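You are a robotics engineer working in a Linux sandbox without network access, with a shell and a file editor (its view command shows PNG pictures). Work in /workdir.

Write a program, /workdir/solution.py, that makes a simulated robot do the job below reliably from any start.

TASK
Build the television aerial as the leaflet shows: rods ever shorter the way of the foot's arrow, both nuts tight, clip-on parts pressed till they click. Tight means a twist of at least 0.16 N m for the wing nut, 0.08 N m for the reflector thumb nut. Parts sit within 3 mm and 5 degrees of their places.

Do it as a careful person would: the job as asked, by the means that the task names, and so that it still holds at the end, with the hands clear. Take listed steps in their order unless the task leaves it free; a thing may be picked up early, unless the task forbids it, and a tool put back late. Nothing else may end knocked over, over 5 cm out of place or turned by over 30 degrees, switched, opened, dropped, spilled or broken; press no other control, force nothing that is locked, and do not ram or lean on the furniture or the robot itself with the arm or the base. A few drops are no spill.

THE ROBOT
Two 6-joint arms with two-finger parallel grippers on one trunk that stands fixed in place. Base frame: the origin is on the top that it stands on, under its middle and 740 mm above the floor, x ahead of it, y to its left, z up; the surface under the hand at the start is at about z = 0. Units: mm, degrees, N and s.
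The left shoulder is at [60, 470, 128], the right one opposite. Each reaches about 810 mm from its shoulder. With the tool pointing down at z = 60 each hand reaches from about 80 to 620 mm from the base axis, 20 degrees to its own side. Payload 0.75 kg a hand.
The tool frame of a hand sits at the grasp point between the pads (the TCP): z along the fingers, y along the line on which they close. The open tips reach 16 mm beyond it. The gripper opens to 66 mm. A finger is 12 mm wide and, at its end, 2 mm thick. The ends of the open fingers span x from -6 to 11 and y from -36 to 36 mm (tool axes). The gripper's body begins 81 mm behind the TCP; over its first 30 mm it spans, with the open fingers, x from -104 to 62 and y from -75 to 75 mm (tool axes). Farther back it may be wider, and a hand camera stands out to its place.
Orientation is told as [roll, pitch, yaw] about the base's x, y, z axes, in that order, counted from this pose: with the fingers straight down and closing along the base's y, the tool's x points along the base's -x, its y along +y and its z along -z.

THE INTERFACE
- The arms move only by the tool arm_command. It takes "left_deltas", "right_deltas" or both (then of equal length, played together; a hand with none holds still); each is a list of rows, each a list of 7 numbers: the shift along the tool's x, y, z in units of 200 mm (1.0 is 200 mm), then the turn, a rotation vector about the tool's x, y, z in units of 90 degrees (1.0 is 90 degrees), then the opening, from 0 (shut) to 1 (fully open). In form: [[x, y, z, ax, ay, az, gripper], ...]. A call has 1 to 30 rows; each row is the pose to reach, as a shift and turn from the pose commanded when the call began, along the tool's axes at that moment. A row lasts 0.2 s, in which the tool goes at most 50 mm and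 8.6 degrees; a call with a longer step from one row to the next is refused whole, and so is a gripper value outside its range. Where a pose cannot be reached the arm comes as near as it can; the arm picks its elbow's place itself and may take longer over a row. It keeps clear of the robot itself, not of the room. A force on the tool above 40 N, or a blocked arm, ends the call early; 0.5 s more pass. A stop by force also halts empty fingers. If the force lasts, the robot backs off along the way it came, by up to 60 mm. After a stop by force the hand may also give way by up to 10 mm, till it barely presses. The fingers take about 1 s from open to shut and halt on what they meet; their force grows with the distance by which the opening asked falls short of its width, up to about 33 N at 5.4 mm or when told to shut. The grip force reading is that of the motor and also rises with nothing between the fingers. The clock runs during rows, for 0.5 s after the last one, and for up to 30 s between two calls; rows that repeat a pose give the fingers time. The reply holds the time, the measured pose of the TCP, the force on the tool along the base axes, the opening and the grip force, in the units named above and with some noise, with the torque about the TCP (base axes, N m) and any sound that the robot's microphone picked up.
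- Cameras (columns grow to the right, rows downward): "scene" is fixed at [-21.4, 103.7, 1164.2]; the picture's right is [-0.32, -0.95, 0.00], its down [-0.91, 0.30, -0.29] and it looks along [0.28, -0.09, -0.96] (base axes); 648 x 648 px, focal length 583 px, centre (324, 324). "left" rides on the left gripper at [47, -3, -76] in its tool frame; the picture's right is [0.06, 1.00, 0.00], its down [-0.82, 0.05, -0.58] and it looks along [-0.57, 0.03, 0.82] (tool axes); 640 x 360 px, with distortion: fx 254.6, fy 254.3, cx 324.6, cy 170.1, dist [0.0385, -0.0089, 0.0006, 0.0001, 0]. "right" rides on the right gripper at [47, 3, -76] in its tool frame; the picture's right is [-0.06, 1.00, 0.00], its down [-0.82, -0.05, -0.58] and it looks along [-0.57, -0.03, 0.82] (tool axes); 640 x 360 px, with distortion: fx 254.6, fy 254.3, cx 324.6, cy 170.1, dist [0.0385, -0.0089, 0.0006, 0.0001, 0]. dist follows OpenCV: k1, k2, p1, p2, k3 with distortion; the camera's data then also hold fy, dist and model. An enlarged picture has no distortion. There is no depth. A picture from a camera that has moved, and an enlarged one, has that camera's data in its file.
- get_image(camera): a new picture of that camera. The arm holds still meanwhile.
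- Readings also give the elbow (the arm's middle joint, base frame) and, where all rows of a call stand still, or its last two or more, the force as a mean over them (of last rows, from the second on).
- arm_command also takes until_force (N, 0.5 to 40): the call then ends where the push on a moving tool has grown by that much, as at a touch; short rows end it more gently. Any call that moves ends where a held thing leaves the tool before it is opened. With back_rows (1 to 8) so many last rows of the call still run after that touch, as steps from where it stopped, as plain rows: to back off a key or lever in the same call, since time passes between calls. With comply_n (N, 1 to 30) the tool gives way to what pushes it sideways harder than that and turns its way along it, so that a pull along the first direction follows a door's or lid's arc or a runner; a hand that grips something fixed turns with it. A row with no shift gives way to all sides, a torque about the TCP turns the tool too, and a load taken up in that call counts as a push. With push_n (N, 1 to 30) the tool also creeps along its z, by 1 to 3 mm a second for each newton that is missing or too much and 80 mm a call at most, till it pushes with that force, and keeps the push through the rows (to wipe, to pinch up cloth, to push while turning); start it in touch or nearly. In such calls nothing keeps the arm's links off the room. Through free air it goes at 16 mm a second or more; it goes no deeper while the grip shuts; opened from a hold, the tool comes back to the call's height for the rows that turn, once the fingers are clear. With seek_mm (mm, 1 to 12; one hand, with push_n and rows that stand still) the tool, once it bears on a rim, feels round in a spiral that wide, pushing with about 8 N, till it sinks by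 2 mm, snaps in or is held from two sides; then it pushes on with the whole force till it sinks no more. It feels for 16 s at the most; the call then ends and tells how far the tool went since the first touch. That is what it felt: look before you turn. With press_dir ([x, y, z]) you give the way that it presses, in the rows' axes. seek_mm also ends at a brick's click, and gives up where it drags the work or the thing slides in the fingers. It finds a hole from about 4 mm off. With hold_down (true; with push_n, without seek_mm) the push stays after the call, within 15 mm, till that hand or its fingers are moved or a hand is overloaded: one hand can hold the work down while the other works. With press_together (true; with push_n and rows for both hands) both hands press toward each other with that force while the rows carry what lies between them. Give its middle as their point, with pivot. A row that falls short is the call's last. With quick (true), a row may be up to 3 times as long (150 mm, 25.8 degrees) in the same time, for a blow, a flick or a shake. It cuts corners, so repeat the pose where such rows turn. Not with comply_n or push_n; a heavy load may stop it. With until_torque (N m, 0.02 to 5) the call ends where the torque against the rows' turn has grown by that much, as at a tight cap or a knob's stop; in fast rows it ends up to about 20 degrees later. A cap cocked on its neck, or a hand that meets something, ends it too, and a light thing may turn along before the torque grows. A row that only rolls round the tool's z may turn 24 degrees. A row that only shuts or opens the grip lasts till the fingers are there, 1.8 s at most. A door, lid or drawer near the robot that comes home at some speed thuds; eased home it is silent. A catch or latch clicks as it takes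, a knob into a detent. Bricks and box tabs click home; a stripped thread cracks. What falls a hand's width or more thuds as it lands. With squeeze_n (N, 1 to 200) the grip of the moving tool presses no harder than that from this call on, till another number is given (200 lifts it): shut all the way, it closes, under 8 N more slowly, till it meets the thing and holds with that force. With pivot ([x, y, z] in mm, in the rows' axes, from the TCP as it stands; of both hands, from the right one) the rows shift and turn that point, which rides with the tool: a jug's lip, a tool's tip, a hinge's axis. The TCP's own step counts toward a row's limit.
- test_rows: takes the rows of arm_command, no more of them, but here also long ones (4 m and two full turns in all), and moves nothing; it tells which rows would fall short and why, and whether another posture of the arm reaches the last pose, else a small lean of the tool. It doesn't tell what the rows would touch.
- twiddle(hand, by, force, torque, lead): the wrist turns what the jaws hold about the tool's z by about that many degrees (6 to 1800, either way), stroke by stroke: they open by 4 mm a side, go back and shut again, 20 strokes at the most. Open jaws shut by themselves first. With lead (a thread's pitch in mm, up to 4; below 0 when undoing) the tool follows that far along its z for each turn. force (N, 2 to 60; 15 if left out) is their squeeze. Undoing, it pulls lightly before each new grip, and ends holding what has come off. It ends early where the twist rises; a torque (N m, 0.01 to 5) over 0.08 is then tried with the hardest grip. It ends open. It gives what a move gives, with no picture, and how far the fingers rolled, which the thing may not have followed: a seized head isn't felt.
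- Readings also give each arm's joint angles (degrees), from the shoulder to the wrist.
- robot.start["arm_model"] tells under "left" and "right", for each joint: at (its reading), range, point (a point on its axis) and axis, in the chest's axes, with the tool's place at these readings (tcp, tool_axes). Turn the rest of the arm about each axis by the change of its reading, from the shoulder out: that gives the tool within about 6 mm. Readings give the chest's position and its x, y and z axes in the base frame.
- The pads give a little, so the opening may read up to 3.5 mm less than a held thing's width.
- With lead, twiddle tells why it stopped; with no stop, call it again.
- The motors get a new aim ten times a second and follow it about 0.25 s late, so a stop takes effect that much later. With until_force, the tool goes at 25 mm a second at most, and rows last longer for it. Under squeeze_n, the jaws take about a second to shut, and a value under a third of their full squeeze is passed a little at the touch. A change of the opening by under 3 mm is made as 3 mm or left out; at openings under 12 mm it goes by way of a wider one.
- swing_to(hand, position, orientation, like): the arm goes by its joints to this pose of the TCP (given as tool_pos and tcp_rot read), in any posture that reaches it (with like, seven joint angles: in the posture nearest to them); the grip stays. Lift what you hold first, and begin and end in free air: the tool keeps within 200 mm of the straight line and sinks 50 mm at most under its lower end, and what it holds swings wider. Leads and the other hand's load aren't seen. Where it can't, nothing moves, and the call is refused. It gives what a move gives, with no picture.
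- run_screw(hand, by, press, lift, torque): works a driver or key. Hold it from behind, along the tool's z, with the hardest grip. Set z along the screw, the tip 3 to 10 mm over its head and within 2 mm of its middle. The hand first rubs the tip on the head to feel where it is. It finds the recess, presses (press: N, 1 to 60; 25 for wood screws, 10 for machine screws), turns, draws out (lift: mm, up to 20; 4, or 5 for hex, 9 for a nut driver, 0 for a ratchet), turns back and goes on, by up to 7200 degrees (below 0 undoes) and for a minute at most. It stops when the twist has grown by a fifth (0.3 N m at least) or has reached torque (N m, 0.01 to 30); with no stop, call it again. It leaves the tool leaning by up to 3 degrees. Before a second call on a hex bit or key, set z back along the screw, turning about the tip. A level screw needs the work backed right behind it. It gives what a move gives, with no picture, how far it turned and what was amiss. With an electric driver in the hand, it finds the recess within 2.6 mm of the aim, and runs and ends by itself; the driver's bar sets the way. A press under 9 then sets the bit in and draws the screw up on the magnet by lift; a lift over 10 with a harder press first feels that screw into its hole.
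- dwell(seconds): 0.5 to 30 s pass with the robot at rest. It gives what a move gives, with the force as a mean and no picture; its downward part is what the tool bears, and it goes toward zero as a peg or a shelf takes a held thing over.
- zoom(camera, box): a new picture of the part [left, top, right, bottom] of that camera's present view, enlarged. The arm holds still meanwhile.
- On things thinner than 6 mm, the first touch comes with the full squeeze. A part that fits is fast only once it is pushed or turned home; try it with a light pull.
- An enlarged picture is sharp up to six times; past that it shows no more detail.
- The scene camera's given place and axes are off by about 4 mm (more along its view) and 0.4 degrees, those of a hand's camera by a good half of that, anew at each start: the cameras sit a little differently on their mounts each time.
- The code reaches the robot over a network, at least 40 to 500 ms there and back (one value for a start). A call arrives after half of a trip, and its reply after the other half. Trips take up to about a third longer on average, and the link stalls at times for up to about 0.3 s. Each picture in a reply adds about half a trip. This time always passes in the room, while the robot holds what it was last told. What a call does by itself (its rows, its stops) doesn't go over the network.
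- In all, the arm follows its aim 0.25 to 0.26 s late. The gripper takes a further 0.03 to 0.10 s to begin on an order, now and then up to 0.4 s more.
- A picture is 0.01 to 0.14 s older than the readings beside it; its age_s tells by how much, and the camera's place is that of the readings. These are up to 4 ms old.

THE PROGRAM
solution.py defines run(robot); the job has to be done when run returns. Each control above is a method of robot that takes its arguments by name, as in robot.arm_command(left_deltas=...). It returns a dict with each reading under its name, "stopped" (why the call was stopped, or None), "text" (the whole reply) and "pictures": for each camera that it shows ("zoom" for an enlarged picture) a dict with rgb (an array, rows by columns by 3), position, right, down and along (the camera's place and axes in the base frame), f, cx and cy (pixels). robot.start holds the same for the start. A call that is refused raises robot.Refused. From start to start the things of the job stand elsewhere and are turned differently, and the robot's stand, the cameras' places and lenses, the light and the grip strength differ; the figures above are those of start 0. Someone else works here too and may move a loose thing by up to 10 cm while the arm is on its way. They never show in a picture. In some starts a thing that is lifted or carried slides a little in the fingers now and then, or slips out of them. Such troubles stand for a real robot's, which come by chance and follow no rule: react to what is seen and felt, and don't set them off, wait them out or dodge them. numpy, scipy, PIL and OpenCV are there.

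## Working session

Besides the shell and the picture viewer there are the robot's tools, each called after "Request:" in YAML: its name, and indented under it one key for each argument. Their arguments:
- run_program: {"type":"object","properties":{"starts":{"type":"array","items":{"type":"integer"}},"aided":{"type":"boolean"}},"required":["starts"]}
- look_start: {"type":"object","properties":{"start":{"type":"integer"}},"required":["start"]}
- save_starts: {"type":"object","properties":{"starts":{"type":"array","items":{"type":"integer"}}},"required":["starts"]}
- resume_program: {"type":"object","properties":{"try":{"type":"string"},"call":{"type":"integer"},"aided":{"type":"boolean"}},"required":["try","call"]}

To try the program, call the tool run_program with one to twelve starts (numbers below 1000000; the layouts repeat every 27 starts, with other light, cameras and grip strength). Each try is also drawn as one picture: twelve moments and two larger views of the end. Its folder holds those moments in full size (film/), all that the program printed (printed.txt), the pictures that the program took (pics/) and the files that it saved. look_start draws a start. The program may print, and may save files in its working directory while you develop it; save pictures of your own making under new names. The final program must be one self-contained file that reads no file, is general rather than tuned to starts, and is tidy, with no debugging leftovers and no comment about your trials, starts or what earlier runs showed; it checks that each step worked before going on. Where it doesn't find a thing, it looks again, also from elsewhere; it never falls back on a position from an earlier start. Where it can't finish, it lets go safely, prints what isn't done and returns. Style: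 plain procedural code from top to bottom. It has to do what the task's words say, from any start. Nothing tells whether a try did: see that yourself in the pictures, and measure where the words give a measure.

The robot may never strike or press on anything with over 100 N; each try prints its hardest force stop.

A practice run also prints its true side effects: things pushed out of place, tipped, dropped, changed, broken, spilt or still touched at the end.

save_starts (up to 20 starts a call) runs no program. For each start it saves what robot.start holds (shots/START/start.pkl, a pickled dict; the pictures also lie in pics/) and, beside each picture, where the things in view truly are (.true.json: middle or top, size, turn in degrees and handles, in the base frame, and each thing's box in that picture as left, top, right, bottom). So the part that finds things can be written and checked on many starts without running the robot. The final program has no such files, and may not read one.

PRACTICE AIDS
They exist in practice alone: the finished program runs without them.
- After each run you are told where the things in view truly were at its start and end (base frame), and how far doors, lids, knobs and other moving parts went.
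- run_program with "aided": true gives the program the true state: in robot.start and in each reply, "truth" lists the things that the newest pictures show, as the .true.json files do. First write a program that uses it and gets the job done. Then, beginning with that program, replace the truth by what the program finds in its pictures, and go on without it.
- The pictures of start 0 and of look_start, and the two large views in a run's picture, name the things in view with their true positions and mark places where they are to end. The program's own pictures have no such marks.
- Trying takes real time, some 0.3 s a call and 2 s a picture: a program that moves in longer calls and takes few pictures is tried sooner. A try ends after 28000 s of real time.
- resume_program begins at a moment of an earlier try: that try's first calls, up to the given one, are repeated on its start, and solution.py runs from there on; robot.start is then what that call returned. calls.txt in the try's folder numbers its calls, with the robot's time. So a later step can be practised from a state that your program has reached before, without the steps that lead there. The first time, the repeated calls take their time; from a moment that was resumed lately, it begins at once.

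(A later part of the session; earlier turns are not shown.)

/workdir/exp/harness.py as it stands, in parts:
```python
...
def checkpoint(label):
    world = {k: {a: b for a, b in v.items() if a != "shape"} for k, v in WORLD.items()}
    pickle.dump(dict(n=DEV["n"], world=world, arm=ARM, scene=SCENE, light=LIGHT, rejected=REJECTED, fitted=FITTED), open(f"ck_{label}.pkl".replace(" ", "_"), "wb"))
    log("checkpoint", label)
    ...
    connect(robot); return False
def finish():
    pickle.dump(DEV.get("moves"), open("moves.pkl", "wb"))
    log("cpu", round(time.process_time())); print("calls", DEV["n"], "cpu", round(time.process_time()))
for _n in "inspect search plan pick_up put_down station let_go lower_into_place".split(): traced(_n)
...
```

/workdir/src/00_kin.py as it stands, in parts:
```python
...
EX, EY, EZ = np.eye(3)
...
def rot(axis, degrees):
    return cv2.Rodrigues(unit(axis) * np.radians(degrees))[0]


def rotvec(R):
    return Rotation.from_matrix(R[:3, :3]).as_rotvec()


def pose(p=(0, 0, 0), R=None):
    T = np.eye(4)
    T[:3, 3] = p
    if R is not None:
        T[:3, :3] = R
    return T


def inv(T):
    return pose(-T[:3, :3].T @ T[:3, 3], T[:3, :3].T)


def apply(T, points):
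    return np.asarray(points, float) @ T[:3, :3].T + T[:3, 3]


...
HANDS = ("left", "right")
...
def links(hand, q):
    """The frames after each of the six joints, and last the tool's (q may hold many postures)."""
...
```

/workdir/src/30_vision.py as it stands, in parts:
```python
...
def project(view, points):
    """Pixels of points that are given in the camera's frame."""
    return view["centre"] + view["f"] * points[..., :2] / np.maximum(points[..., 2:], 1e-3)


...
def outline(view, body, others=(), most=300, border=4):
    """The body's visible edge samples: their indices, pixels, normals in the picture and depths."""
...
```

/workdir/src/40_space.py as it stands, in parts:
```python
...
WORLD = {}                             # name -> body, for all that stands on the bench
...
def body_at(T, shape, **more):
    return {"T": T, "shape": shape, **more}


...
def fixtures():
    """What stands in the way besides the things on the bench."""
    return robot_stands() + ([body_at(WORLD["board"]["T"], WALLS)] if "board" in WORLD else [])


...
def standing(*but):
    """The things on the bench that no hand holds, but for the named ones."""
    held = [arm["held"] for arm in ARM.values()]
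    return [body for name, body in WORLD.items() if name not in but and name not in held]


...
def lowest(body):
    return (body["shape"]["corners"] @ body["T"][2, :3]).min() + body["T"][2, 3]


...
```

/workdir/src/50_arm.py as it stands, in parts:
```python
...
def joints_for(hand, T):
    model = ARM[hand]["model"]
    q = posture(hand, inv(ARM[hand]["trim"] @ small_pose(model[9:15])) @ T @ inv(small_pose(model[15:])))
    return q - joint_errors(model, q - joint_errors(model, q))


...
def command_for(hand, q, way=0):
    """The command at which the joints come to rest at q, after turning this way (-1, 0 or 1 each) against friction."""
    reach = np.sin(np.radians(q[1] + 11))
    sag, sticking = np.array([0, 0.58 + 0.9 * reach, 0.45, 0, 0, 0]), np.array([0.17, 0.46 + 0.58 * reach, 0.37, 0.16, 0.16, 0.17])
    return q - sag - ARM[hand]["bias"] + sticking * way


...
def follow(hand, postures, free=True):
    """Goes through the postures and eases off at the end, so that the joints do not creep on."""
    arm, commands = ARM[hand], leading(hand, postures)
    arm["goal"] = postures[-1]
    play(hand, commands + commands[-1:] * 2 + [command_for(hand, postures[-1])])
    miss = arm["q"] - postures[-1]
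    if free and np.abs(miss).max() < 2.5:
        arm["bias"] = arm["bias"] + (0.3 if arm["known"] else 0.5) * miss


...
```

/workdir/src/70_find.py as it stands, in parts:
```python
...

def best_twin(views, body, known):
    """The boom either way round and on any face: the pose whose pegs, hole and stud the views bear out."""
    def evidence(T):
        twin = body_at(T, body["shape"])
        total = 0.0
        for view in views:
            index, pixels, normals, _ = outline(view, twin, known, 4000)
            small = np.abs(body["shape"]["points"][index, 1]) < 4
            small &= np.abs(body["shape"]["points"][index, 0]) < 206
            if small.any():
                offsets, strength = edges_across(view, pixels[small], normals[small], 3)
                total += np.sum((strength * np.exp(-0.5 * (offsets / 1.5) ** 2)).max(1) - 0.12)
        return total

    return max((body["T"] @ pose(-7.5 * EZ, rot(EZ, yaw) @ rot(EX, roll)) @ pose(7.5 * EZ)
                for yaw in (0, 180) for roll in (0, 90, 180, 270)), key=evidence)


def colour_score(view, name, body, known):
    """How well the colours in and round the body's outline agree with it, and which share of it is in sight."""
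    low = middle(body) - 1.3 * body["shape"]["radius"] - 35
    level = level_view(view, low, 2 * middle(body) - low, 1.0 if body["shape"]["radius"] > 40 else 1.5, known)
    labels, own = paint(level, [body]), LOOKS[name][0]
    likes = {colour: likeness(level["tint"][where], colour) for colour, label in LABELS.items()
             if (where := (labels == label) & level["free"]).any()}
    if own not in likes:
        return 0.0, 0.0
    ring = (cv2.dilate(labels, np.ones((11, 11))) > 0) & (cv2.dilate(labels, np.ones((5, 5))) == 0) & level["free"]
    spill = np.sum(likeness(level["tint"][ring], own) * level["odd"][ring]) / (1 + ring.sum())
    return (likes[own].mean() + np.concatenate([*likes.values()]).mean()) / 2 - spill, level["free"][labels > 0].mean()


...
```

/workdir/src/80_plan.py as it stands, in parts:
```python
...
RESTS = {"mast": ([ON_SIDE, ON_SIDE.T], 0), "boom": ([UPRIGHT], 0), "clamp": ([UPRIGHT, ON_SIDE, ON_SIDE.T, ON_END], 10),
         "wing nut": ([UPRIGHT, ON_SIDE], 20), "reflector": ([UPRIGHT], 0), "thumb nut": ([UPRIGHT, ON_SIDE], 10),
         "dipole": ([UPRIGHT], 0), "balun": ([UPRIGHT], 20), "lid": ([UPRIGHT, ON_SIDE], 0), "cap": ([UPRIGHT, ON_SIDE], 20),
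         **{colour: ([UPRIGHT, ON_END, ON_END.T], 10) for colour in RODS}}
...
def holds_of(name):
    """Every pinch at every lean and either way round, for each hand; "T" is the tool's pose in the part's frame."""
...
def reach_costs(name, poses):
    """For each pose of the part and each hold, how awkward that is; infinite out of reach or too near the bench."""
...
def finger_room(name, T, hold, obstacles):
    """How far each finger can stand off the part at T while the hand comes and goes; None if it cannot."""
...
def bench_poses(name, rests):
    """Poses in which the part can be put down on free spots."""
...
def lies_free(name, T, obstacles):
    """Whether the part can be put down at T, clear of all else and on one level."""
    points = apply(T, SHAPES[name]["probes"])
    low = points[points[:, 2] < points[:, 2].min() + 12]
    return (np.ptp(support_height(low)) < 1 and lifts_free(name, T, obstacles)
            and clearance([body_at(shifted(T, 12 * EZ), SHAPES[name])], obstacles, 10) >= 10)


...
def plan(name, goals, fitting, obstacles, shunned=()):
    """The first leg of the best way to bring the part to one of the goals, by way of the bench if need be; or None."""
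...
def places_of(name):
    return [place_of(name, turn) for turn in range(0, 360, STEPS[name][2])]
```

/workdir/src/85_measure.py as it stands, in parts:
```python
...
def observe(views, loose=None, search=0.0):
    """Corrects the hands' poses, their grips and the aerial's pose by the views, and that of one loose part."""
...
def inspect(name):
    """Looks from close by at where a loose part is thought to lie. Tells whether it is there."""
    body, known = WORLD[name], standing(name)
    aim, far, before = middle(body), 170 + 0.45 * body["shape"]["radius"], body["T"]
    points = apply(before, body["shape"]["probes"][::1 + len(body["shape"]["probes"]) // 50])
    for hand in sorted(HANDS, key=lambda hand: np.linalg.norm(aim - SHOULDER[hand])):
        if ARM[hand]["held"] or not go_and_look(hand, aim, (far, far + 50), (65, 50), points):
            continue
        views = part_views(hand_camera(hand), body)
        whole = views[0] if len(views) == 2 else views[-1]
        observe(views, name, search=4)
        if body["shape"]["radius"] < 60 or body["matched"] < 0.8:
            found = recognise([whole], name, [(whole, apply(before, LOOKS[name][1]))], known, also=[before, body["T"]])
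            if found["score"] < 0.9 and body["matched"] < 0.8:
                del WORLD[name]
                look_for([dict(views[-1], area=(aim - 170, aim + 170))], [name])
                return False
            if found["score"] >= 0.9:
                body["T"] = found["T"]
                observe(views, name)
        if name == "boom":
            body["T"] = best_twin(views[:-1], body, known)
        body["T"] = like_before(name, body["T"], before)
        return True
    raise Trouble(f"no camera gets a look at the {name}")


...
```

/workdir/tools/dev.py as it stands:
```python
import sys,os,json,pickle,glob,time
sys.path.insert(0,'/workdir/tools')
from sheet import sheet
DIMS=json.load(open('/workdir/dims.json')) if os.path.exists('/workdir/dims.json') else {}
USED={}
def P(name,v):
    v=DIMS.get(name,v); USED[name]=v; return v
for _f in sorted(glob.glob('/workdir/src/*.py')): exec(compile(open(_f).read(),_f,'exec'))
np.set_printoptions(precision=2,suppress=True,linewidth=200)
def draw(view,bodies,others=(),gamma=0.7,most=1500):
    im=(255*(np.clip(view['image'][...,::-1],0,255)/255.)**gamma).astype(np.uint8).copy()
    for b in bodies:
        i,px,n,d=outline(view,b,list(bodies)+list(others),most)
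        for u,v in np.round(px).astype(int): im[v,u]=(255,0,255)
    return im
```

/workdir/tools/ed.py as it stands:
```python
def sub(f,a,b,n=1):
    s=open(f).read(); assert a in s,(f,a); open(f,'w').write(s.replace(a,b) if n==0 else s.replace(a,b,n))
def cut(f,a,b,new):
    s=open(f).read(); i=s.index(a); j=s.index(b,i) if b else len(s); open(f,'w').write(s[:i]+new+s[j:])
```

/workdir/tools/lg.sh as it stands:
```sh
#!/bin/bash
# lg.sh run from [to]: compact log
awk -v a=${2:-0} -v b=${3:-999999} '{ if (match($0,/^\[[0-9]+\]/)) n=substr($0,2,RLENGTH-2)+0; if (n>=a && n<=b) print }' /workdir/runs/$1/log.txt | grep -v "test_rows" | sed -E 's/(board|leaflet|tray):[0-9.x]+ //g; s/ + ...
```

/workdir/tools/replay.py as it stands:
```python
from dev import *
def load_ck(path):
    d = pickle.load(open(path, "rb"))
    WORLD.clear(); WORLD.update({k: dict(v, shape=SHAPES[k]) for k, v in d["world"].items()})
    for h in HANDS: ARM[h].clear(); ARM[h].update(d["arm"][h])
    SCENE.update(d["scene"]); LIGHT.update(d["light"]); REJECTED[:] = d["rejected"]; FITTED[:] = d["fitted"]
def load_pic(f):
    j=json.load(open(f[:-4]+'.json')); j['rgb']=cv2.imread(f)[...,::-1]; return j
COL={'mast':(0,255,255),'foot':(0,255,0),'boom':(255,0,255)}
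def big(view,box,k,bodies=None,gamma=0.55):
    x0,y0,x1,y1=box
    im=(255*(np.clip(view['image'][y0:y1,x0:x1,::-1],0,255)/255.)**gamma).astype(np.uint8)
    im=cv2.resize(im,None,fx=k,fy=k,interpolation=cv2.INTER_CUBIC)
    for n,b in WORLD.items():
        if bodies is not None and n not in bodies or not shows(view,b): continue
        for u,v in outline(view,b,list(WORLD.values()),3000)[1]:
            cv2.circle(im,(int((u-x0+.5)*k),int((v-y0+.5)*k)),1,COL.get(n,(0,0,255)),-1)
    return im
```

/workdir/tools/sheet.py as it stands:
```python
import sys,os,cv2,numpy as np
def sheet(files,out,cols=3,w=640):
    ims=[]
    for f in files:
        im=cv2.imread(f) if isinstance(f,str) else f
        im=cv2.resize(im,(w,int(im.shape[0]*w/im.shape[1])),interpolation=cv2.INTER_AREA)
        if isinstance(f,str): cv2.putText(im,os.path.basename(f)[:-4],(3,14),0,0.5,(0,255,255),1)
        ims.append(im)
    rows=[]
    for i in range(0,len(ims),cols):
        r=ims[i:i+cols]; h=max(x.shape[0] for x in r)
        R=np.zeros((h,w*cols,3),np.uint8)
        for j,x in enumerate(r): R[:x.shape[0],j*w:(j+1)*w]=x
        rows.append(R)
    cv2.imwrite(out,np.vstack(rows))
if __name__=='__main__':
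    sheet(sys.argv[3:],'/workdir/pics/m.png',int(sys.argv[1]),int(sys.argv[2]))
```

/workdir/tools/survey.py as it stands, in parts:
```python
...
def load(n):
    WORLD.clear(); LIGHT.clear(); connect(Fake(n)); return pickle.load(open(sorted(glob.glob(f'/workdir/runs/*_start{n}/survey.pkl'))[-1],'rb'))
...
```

```bash
cd /workdir; W=150 tools/lg.sh 022_start4 100 | grep -v "^ \|Traceback" | cut -c1-150 | head -60; W=150 tools/lg.sh 022_start0 85 | grep -v "^ \|Traceback" | cut -c1-150
```

```text
[117] < plan leg(boom,left,w15,room 6,legs 2)
[117] > pick_up leg(boom,left,w15,room 6,legs 2)
[124] observe left d[ 0.66 -0.02 -0.37]/0.1 foot:1.00x413 boom:0.92x2000 moved [-0.2 0.72 3.92]/4.6
[126] settle 1 calls, miss [-0.4 -0.23 1.08] 0.2 bias [-0.06 -0.04 -0. 0.21 0.01 -0.13] F [ 0. -0.3 -1.6]
[127] settle 1 calls, miss [ 0.41 -0.69 0.66] 0.4 bias [-0.06 -0.04 -0. 0.21 0.01 -0.13] F [ 1.1 -2.3 -1.5]
[131] observe left d[ 0.02 -0.37 -0.72]/0.2 foot:0.99x271 boom:0.95x629 
[131] grip [-0.64 0.13 -0.25] [-0.19 -0.08 -0.07] width 14.7
[131] > put_down leg(boom,left,w15,room 6,legs 2)
[136] > let_go left 6
[138] > inspect boom
[145] observe left d[0.61 1.06 0.4 ]/0.2 foot:0.87x452 dipole:0.74x89 lid:0.71x31 boom:0.91x2369 mast:0.79x500 orange:0.97x295 clamp:0.93x351 thumb nu
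[145] < inspect True
[145] > plan boom [1] True [23]
[146] < plan leg(boom,left,w15,room 6,legs 1)
[146] > pick_up leg(boom,left,w15,room 6,legs 1)
[154] observe left d[ 1.72 -0.77 -4.27]/0.9 foot:0.85x576 boom:0.92x2000 red:0.82x82 orange:0.75x348 green:0.85x203 clamp:0.80x1002 thumb nut:0.84x329
[156] settle 1 calls, miss [ 1.17 -0.69 0.41] 0.1 bias [ 0.03 0.07 -0.16 0.03 0.21 0.09] F [0.5 0.3 0.1]
[157] settle 1 calls, miss [0.09 0.21 0.79] 0.1 bias [ 0.03 0.07 -0.16 0.03 0.21 0.09] F [ 1. -2.6 -0.6]
[159] ! arm_command {'stopped': 'stopped in row 8 (left hand): the held thing left the tool; the commanded pose is now the measured one', 'stopped in 
[159] < pick_up TROUBLE the left arm was stopped: stopped in row 8 (left hand): the held thing left the tool; the commanded pose is now the measured o
<run_path>.Trouble: the left arm was stopped: stopped in row 8 (left hand): the held thing left the tool; the commanded pose is now the measured one
[159] cpu 47
[88] observe left d[-1.67 1.23 -0.49]/0.4 right d[-0.56 -0.61 -0.6 ]/0.1 foot:0.80x1887 dipole:0.72x893 reflector:0.90x797 lid:0.98x242 boom:0.99x312 
[88] offset mast [-0. -0.03 -0.64] [ 0.02 -0.19 -0.1 ]
[88] checkpoint mast
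[88] > inspect boom
[95] observe right d[ 0.19 0.11 -0.33]/0.3 boom:0.88x2500 moved [1.31 0.91 0.25]/1.9
[95] < inspect True
[95] > plan boom [1] True [23]
[95] > pick_up None
TypeError: 'NoneType' object is not subscriptable
[95] cpu 37
```

```bash
cd /workdir; cat > /tmp/m.py <<'EOF'
import sys; sys.path.insert(0,'/workdir/tools')
from replay import *
for r in sys.argv[1:]:
    M=pickle.load(open(f'/workdir/runs/{r}/moves.pkl','rb'))
    for h in HANDS:
        m=[x for x in M if x['hand']==h and x['free'] and x['known']]
        if len(m)<5: continue
        e=np.array([x['q']-x['goal']+x['bias'] for x in m]); w=np.array([x['way'] for x in m]); n=np.array([x['n'] for x in m]); held=np.array([x['held'] is not None for x in m])
        print(r,h,len(m))
        for j in range(6):
            A=np.c_[np.ones(len(m)),w[:,j]]; c=np.linalg.lstsq(A,e[:,j],rcond=None)[0]
            print('  j',j,'bias %.2f over %.2f resid %.2f raw %.2f'%(c[0],c[1],np.std(e[:,j]-A@c),np.sqrt(np.mean((e[:,j]-np.array([x['bias'][j] for x in m]))**2))))
        if r.endswith('t1') and h=='left':
            for x in m: print(x['call'],x['n'],x['held'],'q2 %.0f'%x['goal'][1],(x['goal']-x['q0'])[1:3].round(1),x['way'][1:3],(x['q']-x['goal']+x['bias'])[1:3], 'dz %.1f'%(links(h,x['q'])[-1][2,3]-links(h,x['goal'])[-1][2,3]))
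EOF
OMP_NUM_THREADS=1 python /tmp/m.py 022_start0 022_start1 022_start4
```

```text
022_start0 left 15
  j 0 bias -0.06 over 0.02 resid 0.24 raw 0.28
  j 1 bias -0.05 over 0.06 resid 0.16 raw 0.19
  j 2 bias -0.15 over 0.05 resid 0.20 raw 0.22
  j 3 bias 0.09 over 0.04 resid 0.16 raw 0.15
  j 4 bias 0.07 over -0.02 resid 0.20 raw 0.22
  j 5 bias -0.01 over 0.09 resid 0.34 raw 0.40
022_start0 right 9
  j 0 bias 0.06 over -0.02 resid 0.13 raw 0.15
  j 1 bias 0.09 over 0.02 resid 0.10 raw 0.13
  j 2 bias -0.11 over 0.04 resid 0.14 raw 0.18
  j 3 bias -0.15 over -0.02 resid 0.13 raw 0.15
  j 4 bias 0.05 over -0.03 resid 0.12 raw 0.14
  j 5 bias 0.13 over 0.11 resid 0.16 raw 0.18
022_start1 left 24
  j 0 bias 0.04 over 0.01 resid 0.15 raw 0.17
  j 1 bias 0.09 over -0.04 resid 0.27 raw 0.30
  j 2 bias -0.08 over 0.04 resid 0.48 raw 0.54
  j 3 bias -0.02 over -0.02 resid 0.15 raw 0.16
  j 4 bias 0.07 over 0.07 resid 0.28 raw 0.32
  j 5 bias 0.06 over 0.09 resid 0.23 raw 0.29
2 24 None q2 -42 [-58.9  53.5] [-1.  1.] [ 0.46 -0.23] dz -0.0
11 10 None q2 -21 [20.3  2.4] [1. 1.] [ 0.12 -0.01] dz -0.3
14 7 None q2 -20 [ 1.4 -0.5] [ 1. -1.] [ 0.15 -0.16] dz 0.4
17 13 None q2 -2 [ 18.1 -16.7] [ 1. -1.] [-0.26  0.66] dz -1.5
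20 10 None q2 -5 [-2.7  0.8] [-1.  1.] [-0.14  0.21] dz 0.0
23 12 None q2 -3 [ 1.9 -1.4] [ 1. -1.] [ 0.02 -0.15] dz 1.4
26 21 None q2 -42 [-38.8  15.2] [-1.  1.] [ 0.45 -0.21] dz 0.2
45 12 None q2 -40 [ 1.6 14.6] [1. 1.] [ 0.27 -0.23] dz 0.8
62 11 None q2 -24 [15.7 10.6] [1. 1.] [-0.12  0.11] dz -0.0
67 10 None q2 -19 [5.8 2.5] [1. 1.] [-0.07 -0.03] dz 0.6
70 10 mast q2 -23 [-6.9 -4.2] [-1. -1.] [-0.31  0.07] dz 0.6
74 34 mast q2 45 [ 67.8 -92.2] [ 1. -1.] [ 0.04 -0.01] dz -0.9
77 10 None q2 44 [-2.2 -4.6] [-1. -1.] [-0.08  0.05] dz 0.2
79 29 None q2 -42 [-86.1  68.5] [-1.  1.] [ 0.28 -0.17] dz 0.1
103 24 None q2 21 [ 62.6 -17.2] [ 1. -1.] [-0.05 -0.23] dz 1.0
124 18 None q2 -4 [-25.   -7.6] [-1. -1.] [0.05 0.05] dz -1.1
132 24 None q2 27 [ 31.2 -14.9] [ 1. -1.] [-0.18  0.18] dz 0.6
138 10 None q2 28 [1.6 3.3] [1. 1.] [-0.23  0.15] dz 1.0
141 10 boom q2 26 [-3.1 -3. ] [-1. -1.] [-0.05  0.21] dz -1.2
144 19 boom q2 48 [ 22.2 -60.7] [ 1. -1.] [ 0.92 -2.17] dz 1.6
151 6 boom q2 41 [-8.4 16.6] [-1.  1.] [ 0.24 -0.14] dz -2.4
160 10 None q2 40 [  1.9 -12.1] [ 1. -1.] [0.08 0.08] dz -1.3
181 26 None q2 -42 [-81.4  83.7] [-1.  1.] [ 0.41 -0.21] dz -0.9
185 20 None q2 -15 [26.6  4.7] [1. 1.] [0.02 0.22] dz -1.9
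022_start1 right 26
  j 0 bias 0.05 over 0.02 resid 0.15 raw 0.17
  j 1 bias -0.02 over 0.01 resid 0.25 raw 0.28
  j 2 bias -0.10 over 0.18 resid 0.21 raw 0.31
  j 3 bias 0.04 over -0.01 resid 0.35 raw 0.38
  j 4 bias 0.06 over -0.02 resid 0.23 raw 0.27
  j 5 bias -0.03 over 0.04 resid 0.34 raw 0.39
022_start4 left 22
  j 0 bias 0.02 over 0.04 resid 0.11 raw 0.12
  j 1 bias 0.02 over 0.05 resid 0.16 raw 0.18
  j 2 bias -0.11 over 0.07 resid 0.18 raw 0.21
  j 3 bias 0.08 over 0.03 resid 0.16 raw 0.15
  j 4 bias 0.07 over -0.05 resid 0.22 raw 0.24
  j 5 bias 0.01 over 0.03 resid 0.19 raw 0.20
022_start4 right 10
  j 0 bias -0.11 over 0.09 resid 0.14 raw 0.19
  j 1 bias -0.02 over -0.06 resid 0.12 raw 0.15
  j 2 bias 0.06 over -0.06 resid 0.11 raw 0.13
  j 3 bias -0.05 over 0.05 resid 0.15 raw 0.15
  j 4 bias 0.04 over 0.04 resid 0.14 raw 0.15
  j 5 bias -0.10 over -0.08 resid 0.25 raw 0.29
```

```bash
cd /workdir; cat > /tmp/e.py <<'EOF'
import sys, json; sys.path.insert(0,'tools')
from ed import *
sub('src/50_arm.py','''    if free and np.abs(miss).max() < 2.5:
        arm["bias"] = arm["bias"] + (0.3 if arm["known"] else 0.5) * miss''','''    if free and arm["known"]:
        arm["bias"] = arm["bias"] + 0.1 * np.clip(miss, -0.4, 0.4)
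    elif free:
        arm["sent"] = arm["sent"] + 0.6 * np.clip(miss, -1.5, 1.5)''')
sub('src/50_arm.py','np.sin(np.radians(q[1] + 11))\n    sag, sticking = np.array([0, 0.58 + 0.9 * reach, 0.45, 0, 0, 0])','np.sin(np.radians(q[1] + 11))\n    sag, sticking = np.array([0, 0.58 + 0.9 * reach, 0.37, 0, 0.05, 0])')
EOF
python /tmp/e.py; cat > /tmp/r.py <<'EOF'
import sys; sys.path.insert(0,'/workdir/tools')
import dev
from replay import *
dev.guard_allows=lambda *a: True
for ck,name in (('022_start0/ck_mast','boom'),('022_start1/ck_clamp','wing nut')):
    load_ck(f'/workdir/runs/{ck}.pkl'); T=WORLD[name]['T']; print(name, T.round(2), lowest(WORLD[name]))
    goals=places_of(name); holds=holds_of(name); obs=standing(name)+fixtures()
    c=reach_costs(name,np.array([T,*goals]))
    fits=np.array([h['fits'] for h in holds])
    print('clear',sum(h['clear'] for h in holds),'fits&clear',sum(h['clear'] and h['fits'] for h in holds),'reach0',np.isfinite(c[0]).sum(),'goal',[(np.isfinite(x)&fits).sum() for x in c[1:]])
    print('room0',[(i,finger_room(name,T,holds[i],obs)) for i in np.flatnonzero(np.isfinite(c[0]))])
    print('roomG',[(k,i,finger_room(name,goals[k],holds[i],obs)) for k in range(len(goals)) for i in np.flatnonzero(np.isfinite(c[k+1])&fits)])
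    t=time.time(); l=plan(name,goals,True,obs); print(l and (l['legs'],l['hold']['hand'],l['index']),time.time()-t)
EOF
OMP_NUM_THREADS=1 python /tmp/r.py | sed 's/np.int64//g'
```

```text
boom [[  0.09   0.02  -1.    95.93]
 [  1.    -0.     0.09 -70.3 ]
 [ -0.    -1.    -0.02   7.18]
 [  0.     0.     0.     1.  ]] -0.7152214065377072
clear 196 fits&clear 160 reach0 29 goal [(43)]
room0 [((74), 6), ((75), 6), ((109), 6), ((110), 6), ((111), None), ((112), None), ((145), None), ((146), 6), ((147), 6), ((180), None), ((181), None), ((182), None), ((183), None), ((184), None), ((214), 6), ((215), None), ((288), 6), ((289), 6), ((290), 6), ((291), 6), ((321), None), ((322), 6), ((323), 6), ((360), None), ((361), None), ((362), 6), ((393), None), ((394), None), ((395), None)]
roomG [(0, (0), 6), (0, (33), None), (0, (34), None), (0, (35), None), (0, (36), 6), (0, (69), None), (0, (70), None), (0, (71), None), (0, (72), 6), (0, (73), 6), (0, (74), 6), (0, (75), 6), (0, (94), None), (0, (108), 6), (0, (109), 6), (0, (110), 6), (0, (111), 6), (0, (112), None), (0, (130), 6), (0, (144), 6), (0, (145), 6), (0, (179), 6), (0, (180), 6), (0, (181), 6), (0, (182), None), (0, (215), 6), (0, (218), None), (0, (219), None), (0, (254), None), (0, (255), None), (0, (288), 6), (0, (289), 6), (0, (324), 6), (0, (325), 6), (0, (360), 6), (0, (374), None), (0, (393), None), (0, (394), 6), (0, (395), 6), (0, (396), 6), (0, (429), 6), (0, (430), 6), (0, (431), 6)]
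(1, 'left', (110)) 0.03442025184631348
wing nut [[  -0.98    0.02    0.19  221.22]
 [   0.19    0.03    0.98 -401.83]
 [   0.02    1.     -0.04   16.49]
 [   0.      0.      0.      1.  ]] 9.269822504573018
clear 288 fits&clear 4 reach0 22 goal [(1), (0), (1), (0), (0), (1), (1), (0), (1), (0), (0), (1)]
room0 [((237), None), ((238), None), ((239), None), ((240), None), ((241), 6), ((242), 6), ((243), 6), ((244), 6), ((245), 6), ((246), 6), ((247), None), ((275), None), ((276), None), ((277), 6), ((278), 6), ((279), 6), ((280), 6), ((281), 6), ((282), 6), ((283), 6), ((284), 6), ((285), None)]
roomG [(0, (36), 6), (2, (36), 6), (5, (0), 6), (6, (0), 6), (8, (0), 6), (11, (36), 6)]
(2, 'right', (246)) 0.13435029983520508
```

```bash
cd /workdir; cat > /tmp/r.py <<'EOF'
import sys; sys.path.insert(0,'/workdir/tools')
import dev
from replay import *
dev.guard_allows=lambda *a: True
load_ck(f'/workdir/runs/022_start0/ck_mast.pkl'); name='boom'
for yaw in (-95,85):
    T=WORLD[name]['T']=pose((103,-71,15),rot(EZ,yaw))
    goals=places_of(name); holds=holds_of(name); obs=standing(name)+fixtures()
    c=reach_costs(name,np.array([T,*goals]))
    for i in np.flatnonzero(np.isfinite(c[0])):
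        h=holds[i]; tool=T@h['T']; q=joints_for(h['hand'],tool)
        print(i,h['hand'],q.round(0),finger_room(name,T,h,obs),np.isfinite(c[1,i]) and h['fits'] and finger_room(name,goals[0],h,obs))
    t=time.time(); l=plan(name,goals,True,obs); print(l and (l['legs'],l['hold']['hand'],l['index']),time.time()-t)
    P=bench_poses(name,RESTS[name][0]); print([(p[:2,3].round(0),round(np.degrees(rotvec(p)[2]))) for p in P if lies_free(name,p,obs)])
EOF
OMP_NUM_THREADS=1 python /tmp/r.py | sed 's/np.int64//g'
```

```text
0 left [84. 46. 57.  3. 76. -9.] 6 6
32 left [ 82.  27. 104.  40.  13. -46.] None False
33 left [ 82.  29.  95.  15.  27. -21.] None None
34 left [ 83.  33.  85.   8.  43. -14.] 6 None
35 left [ 84.  38.  72.   5.  59. -11.] 6 None
69 left [ 82.  28.  97.  15.  26. 159.] None None
70 left [ 83.  32.  87.   8.  41. 166.] 6 None
71 left [ 84.  37.  75.   4.  58. 169.] 6 None
252 right [ 83.  20. 104.  -2.  58.  -6.] 6 False
253 right [ 83.  15. 113.  -1.  44.  -7.] 6 False
254 right [ 83.  10. 122.   1.  30.  -9.] 6 None
255 right [ 82.   8. 130.   8.  14. -17.] 6 None
285 right [84. 41. 74. -3. 97. -5.] None False
286 right [84. 33. 85. -3. 84. -5.] 6 False
287 right [84. 26. 95. -3. 71. -5.] 6 False
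(1, 'left', (0)) 0.09406280517578125
[(array([200.,   0.]), 90), (array([200.,   0.]), -90), (array([125., -15.]), 90), (array([125., -15.]), -90), (array([140., 135.]), 90), (array([140., 135.]), -90)]
1 left [ 84.  37.  75.   4.  58. 169.] 6 False
2 left [ 83.  32.  87.   8.  41. 166.] 6 False
3 left [ 82.  28.  97.  15.  26. 159.] None False
36 left [84. 46. 57.  3. 76. -9.] 6 6
37 left [ 84.  38.  72.   5.  59. -11.] 6 False
38 left [ 83.  33.  85.   8.  43. -14.] 6 False
39 left [ 82.  29.  95.  15.  27. -21.] None False
40 left [ 82.  27. 104.  40.  13. -46.] None False
216 right [ 83.  20. 104.  -2.  58.  -6.] 6 False
217 right [84. 26. 95. -3. 71. -5.] 6 False
218 right [84. 33. 85. -3. 84. -5.] 6 None
219 right [84. 41. 74. -3. 97. -5.] None None
249 right [ 82.   8. 130.   8.  14. -17.] 6 False
250 right [ 83.  10. 122.   1.  30.  -9.] 6 False
251 right [ 83.  15. 113.  -1.  44.  -7.] 6 False
(1, 'left', (36)) 0.025329113006591797
[(array([200.,   0.]), 90), (array([200.,   0.]), -90), (array([125., -15.]), 90), (array([125., -15.]), -90), (array([140., 135.]), 90), (array([140., 135.]), -90)]
```

View /workdir/start0/pics/000_scene.png

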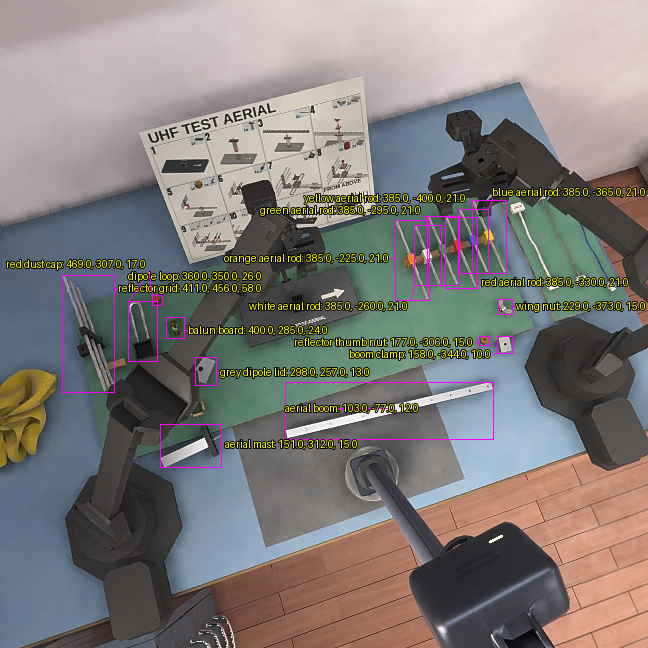

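View /workdir/runs/022_start0/o0095.jpg

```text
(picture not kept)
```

```bash
cd /workdir; cat > /tmp/e.py <<'EOF'
import sys, json; sys.path.insert(0,'tools')
from ed import *
cut('src/70_find.py','def best_twin(','def colour_score','''def best_twin(views, body, known):
    """The boom either way round, on any face and slid along itself: the pose whose ends, pegs and stud the views bear out."""
    shape, slides, options = body["shape"], np.arange(-30, 30.1, 0.5), []
    for yaw, roll in itertools.product((0, 180), (0, 90, 180, 270)):
        T, evidence = body["T"] @ pose(-7.5 * EZ, rot(EZ, yaw) @ rot(EX, roll)) @ pose(7.5 * EZ), np.zeros(len(slides))
        for view in views:
            index, _, normals, _ = outline(view, body_at(T, shape), known, 4000, border=-40)
            across = np.abs(shape["along"][index, 0]) < 0.7
            pixels = project(view, apply(inv(view["camera"]["T"]) @ T, shape["points"][index[across]] + slides[:, None, None] * EX))
            sides = [np.clip(np.round(pixels + s * normals[across]), 0, view["size"] - 1).astype(int) for s in (-1.5, 1.5)]
            a, b = (view["image"][side[..., 1], side[..., 0]] for side in sides)
            contrast = np.linalg.norm(a - b, axis=2) / (1.5 * (a + b).mean(2) + 90)
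            strength = contrast ** 2 / (contrast ** 2 + (2 * view["faint"]) ** 2)
            evidence += (strength * np.all((pixels > 2) & (pixels < view["size"] - 3), 2)).sum(1)
        options.append((evidence.max() - np.median(evidence), T @ pose(slides[np.argmax(evidence)] * EX)))
    return max(options, key=lambda option: option[0])[1]


''')
sub('src/85_measure.py','''        observe(views, name, search=4)
        if body["shape"]["radius"] < 60''','''        observe(views, name, search=4)
        if name == "boom":
            body["T"] = best_twin(views[:-1], body, known)
            observe(views, name)
        if body["shape"]["radius"] < 60''')
sub('src/85_measure.py','''        if name == "boom":
            body["T"] = best_twin(views[:-1], body, known)
        body["T"] = like_before''','''        body["T"] = like_before''')
sub('exp/harness.py','def finish():\n','def finish():\n    checkpoint("end")\n')
EOF
python /tmp/e.py; cat /tmp/a.py; ls runs/022_start0/pics | tail -12; grep -c . runs/022_start0/calls.txt; tail -8 runs/022_start0/calls.txt | cut -c1-100
```

```text
import sys; sys.path.insert(0,'/workdir/tools')
from survey import *
for n in map(int,sys.argv[1:]):
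    D=load(n); v=dict(unslim(D['scene']),area=(BENCH.min(0),BENCH.max(0))); tr=truth(n); t0=time.time(); views=[v]
    find_fixtures(v); look_for(views,missing()); print('---',n,'missing',missing(),'wrong',[k for k,b in WORLD.items() if wrong(n,k,b,7)],round(time.time()-t0))
    for hand in HANDS:
        mounts=[]; V=[x for x in D['views'] if x[0]==hand]
        for (_,_,w),(_,aim,s) in zip(V[::2],V[1::2]):
            wide=unslim(w,hand); cam=wide['camera']; close=dict(unslim(s,hand),camera=cam,area=(aim-230,aim+230)); mounts.append(mount_from(close)); T0=cam['T']
            ARM[hand]["mount"] = mounts[np.argmin([sum(gap(a, b)[0] for b in mounts) for a in mounts])]
            wide['blind']=close['blind']=blind_spots(cam); ok=learn_from(wide)
            if ok: views+=[wide,close]
            print('%s %.0f/%.1f'%(ok,*gap(T0,cam['T'])),end=' ')
        print(round(time.time()-t0))
    complete(views)
    for h in HANDS:
        a=ARM[h]; E=[(modelled_pose(h,c['q'],a['model']),c['T']@inv(a['mount'])) for c in a['samples']]
        print(h,a['model'][:15].round(1),np.array([gap(*e) for e in E]).T.round(1).tolist())
    print('foot',(gauge(n)@WORLD['foot']['T'])[:3,3] if 'foot' in WORLD else None,'missing',missing(),round(time.time()-t0))
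    for name,b in WORLD.items():
        if name in LOOKS and (wrong(n,name,b,2) or b['score']<1): print('  ',tell(n,name,b))
    pickle.dump(({k:b['T'] for k,b in WORLD.items()},{h:{k:ARM[h][k] for k in('model','mount')} for h in HANDS},SCENE['T'],[v['camera']['T'] for v in views]),open(f'/tmp/world{n}.pkl','wb'))
106_zoom.json
106_zoom.png
110_zoom.json
110_zoom.png
111_zoom.json
111_zoom.png
112_zoom.json
112_zoom.png
113_zoom.json
113_zoom.png
114_zoom.json
114_zoom.png
95
88 157.9 s zoom
89 166.3 s arm_command
90 167.1 s arm_command
91 167.2 s zoom
92 167.3 s zoom
93 167.5 s zoom
94 167.6 s zoom
95 167.7 s zoom
```

```bash
cd /workdir; export OMP_NUM_THREADS=1; ls runs | grep -E "^01[012]" | tr '\n' ' '; (python /tmp/a.py 0 2 9 > /tmp/o1 2>&1 &  python /tmp/a.py 7 14 16 > /tmp/o2 2>&1; wait); cat /tmp/o1 /tmp/o2 | grep -v "^True\|^left\|^right\|^False" | cut -c1-200
```

```text
010_start9 011_start11 011_start14 011_start16 011_start2 011_start5 011_start9 012_start11 012_start14 012_start16 012_start2 012_start7 012_start9 Traceback (most recent call last):
  File "/tmp/a.py", line 4, in <module>
    D=load(n); v=dict(unslim(D['scene']),area=(BENCH.min(0),BENCH.max(0))); tr=truth(n); t0=time.time(); views=[v]
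  File "/workdir/tools/survey.py", line 16, in load
    WORLD.clear(); LIGHT.clear(); connect(Fake(n)); return pickle.load(open(sorted(glob.glob(f'/workdir/runs/*_start{n}/survey.pkl'))[-1],'rb'))
                                                                            ~~~~~~~~~~~~~~~~~~~~~~~~~~~~~~~~~~~~~~~~~~~~~~~~~~~~~~~~~^^^^
IndexError: list index out of range
Traceback (most recent call last):
  File "/tmp/a.py", line 5, in <module>
    find_fixtures(v); look_for(views,missing()); print('---',n,'missing',missing(),'wrong',[k for k,b in WORLD.items() if wrong(n,k,b,7)],round(time.time()-t0))
    ~~~~~~~~~~~~~^^^
  File "/workdir/src/70_find.py", line 307, in find_fixtures
    whole = dict(make_view(SCENE["picture"], SCENE), blind=RIG["arms at start"])
                           ~~~~~^^^^^^^^^^^
KeyError: 'picture'
```

```bash
cd /workdir; cat tools/survey.py | head -29; ls runs/*/survey.pkl
```

```text
from dev import *
import dev
NAMES={'aerial boom':'boom','boom clamp':'clamp','reflector grid':'reflector','balun board':'balun','aerial mast':'mast','wing nut':'wing nut','reflector thumb nut':'thumb nut','dipole loop':'dipole','grey dipole lid':'lid','red dust cap':'cap',**{c+' aerial rod':c for c in RODS}}
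def truth(n):
    return {NAMES.get(t['name'],t['name']):t for c in('left','right','scene') for t in json.load(open(f'/workdir/shots/{n%27}/pics/000_{c}.true.json'))['things']}
class Fake:
    def __init__(s,n): s.start=pickle.load(open(f'/workdir/shots/{n}/start.pkl','rb'))
def unslim(s,hand=None):
    for h in HANDS: ARM[h].update(q=s['arms'][h]['q'],width=s['arms'][h]['width']); update_pose(h)
    cam=SCENE if hand is None else hand_camera(hand)
    v=dict(camera=cam,f=s['f'],centre=s['centre'],image=np.float32(s['image']),size=np.array(s['image'].shape[1::-1]),faint=s['faint'])
    if hand is None: SCENE['T']=s['T'].copy(); v['blind']=arm_bodies('left')+arm_bodies('right')+robot_stands()
    else: v['blind']=blind_spots(cam)
    return v
def load(n):
    WORLD.clear(); LIGHT.clear(); connect(Fake(n)); return pickle.load(open(sorted(glob.glob(f'/workdir/runs/*_start{n}/survey.pkl'))[-1],'rb'))
def report(name,b,t):
    if t is None: return f'{name:10s} no truth'
    R=b['T'][:3,:3]; tilt=np.degrees(np.arccos(np.clip(R[2,2],-1,1))); yaw=np.degrees(np.arctan2(R[1,0],R[0,0]))
    return f"{name:10s} d={middle(b)-t['centre']} tilt {tilt:.0f}/{t['tilt']} yaw {yaw:.0f}/{t['yaw']:.0f}"
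def board_y(n):
    t=truth(n); return round((t['dipole']['centre'][1]-350)/100)*100+30
def gauge(n): return pose((340,board_y(n),0),rot(EZ,-90))@inv(WORLD['board']['T'])
def wrong(n,name,b,tol=4):
    t=truth(n).get(name)
    if t is None: return False
    T=gauge(n)@b['T']; tilt=np.degrees(np.arccos(np.clip(T[2,2],-1,1))); yaw=np.degrees(np.arctan2(T[1,0],T[0,0]))
    return np.linalg.norm(apply(T,b['shape']['centre'])-t['centre'])>tol or abs(tilt-t['tilt'])>12 or name in('boom','reflector') and abs((yaw-t['yaw']+180)%360-180)>10
def tell(n,name,b): return report(name,dict(b,T=gauge(n)@b['T']),truth(n).get(name))+' | s%.2f e%.2f c%.2f sh%.2f'%tuple(b.get(k,0) for k in('score','edges','colour','shown'))
runs/003_start1/survey.pkl
runs/005_start1/survey.pkl
runs/006_start1/survey.pkl
runs/011_start11/survey.pkl
runs/011_start14/survey.pkl
runs/011_start16/survey.pkl
runs/011_start2/survey.pkl
runs/011_start5/survey.pkl
runs/011_start9/survey.pkl
runs/012_start11/survey.pkl
runs/012_start14/survey.pkl
runs/012_start16/survey.pkl
runs/012_start2/survey.pkl
runs/012_start7/survey.pkl
runs/012_start9/survey.pkl
```

```bash
cd /workdir; export OMP_NUM_THREADS=1; sed -i "s|WORLD.clear(); LIGHT.clear(); connect(Fake(n)); |WORLD.clear(); LIGHT.clear(); connect(Fake(n)); SCENE['picture']=RIG['robot'].start['pictures']['scene']; |" tools/survey.py; (python /tmp/a.py 11 2 9 > /tmp/o1 2>&1 &  python /tmp/a.py 7 14 16 > /tmp/o2 2>&1; wait); cat /tmp/o1 /tmp/o2 | grep -v "^True\|^left\|^right\|^False" | cut -c1-200
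```

```text
--- 11 missing ['mast', 'wing nut', 'thumb nut'] wrong [] 10
foot [ 365.34 -171.64    7.98] missing ['clamp', 'wing nut'] 26
   white      d=[-1.19  0.34  2.57] tilt 92/90 yaw -87/81 | s1.26 e0.81 c0.91 sh1.00
   thumb nut  d=[-1.06 -1.26 -1.83] tilt 2/0 yaw 4/141 | s1.18 e0.78 c0.79 sh1.00
--- 2 missing ['mast'] wrong ['cap'] 10
foot [366.1   30.44   8.  ] missing [] 23
   red        d=[-0.18  0.15  0.24] tilt 89/90 yaw -18/-5 | s0.99 e0.61 c0.75 sh1.00
   yellow     d=[-0.18 -0.22 -0.01] tilt 0/0 yaw 90/-90 | s0.88 e0.50 c0.76 sh1.00
   green      d=[-0.21  0.03 -0.04] tilt 0/0 yaw 90/-90 | s0.97 e0.61 c0.72 sh1.00
   blue       d=[-0.27 -0.05  0.29] tilt 0/0 yaw 90/-90 | s0.90 e0.54 c0.72 sh1.00
   cap        d=[ 0.03  0.44 -2.68] tilt 179/0 yaw -8/-2 | s1.01 e0.60 c0.82 sh1.00
   mast       d=[ 0.07  0.27 -0.68] tilt 98/96 yaw 109/-72 | s1.00 e0.68 c0.64 sh1.00
--- 9 missing ['reflector', 'orange', 'green', 'white'] wrong ['cap'] 8
foot [365.77 -69.42   8.01] missing [] 23
   cap        d=[-2.04 -5.11  3.63] tilt 94/90 yaw 0/-180 | s1.04 e0.69 c0.69 sh0.84
--- 7 missing [] wrong [] 10
foot [365.98 -70.16   8.01] missing [] 23
   red        d=[ 0.06 -0.35 -0.31] tilt 88/90 yaw -8/-5 | s0.96 e0.57 c0.78 sh1.00
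   balun      d=[ 0.59  0.32 -2.14] tilt 2/0 yaw 105/105 | s1.20 e0.75 c0.90 sh1.00
--- 14 missing ['foot', 'dipole', 'orange', 'white'] wrong [] 9
foot [366.34 -70.45   8.04] missing [] 22
   mast       d=[ 0.79 -0.78  0.51] tilt 84/84 yaw -128/52 | s0.88 e0.60 c0.56 sh1.00
   balun      d=[ 1.17  0.36 -1.87] tilt 16/16 yaw 136/136 | s1.08 e0.70 c0.75 sh1.00
   orange     d=[ 1.13  0.7  -2.08] tilt 2/0 yaw 89/-90 | s1.16 e0.77 c0.77 sh1.00
--- 16 missing ['dipole', 'reflector', 'clamp'] wrong [] 10
foot [366.11  30.16   8.02] missing [] 24
   white      d=[0.97 0.38 0.4 ] tilt 95/90 yaw -1/177 | s0.98 e0.61 c0.75 sh0.90
   wing nut   d=[0.03 0.17 0.77] tilt 89/90 yaw 41/42 | s0.96 e0.66 c0.59 sh1.00
```

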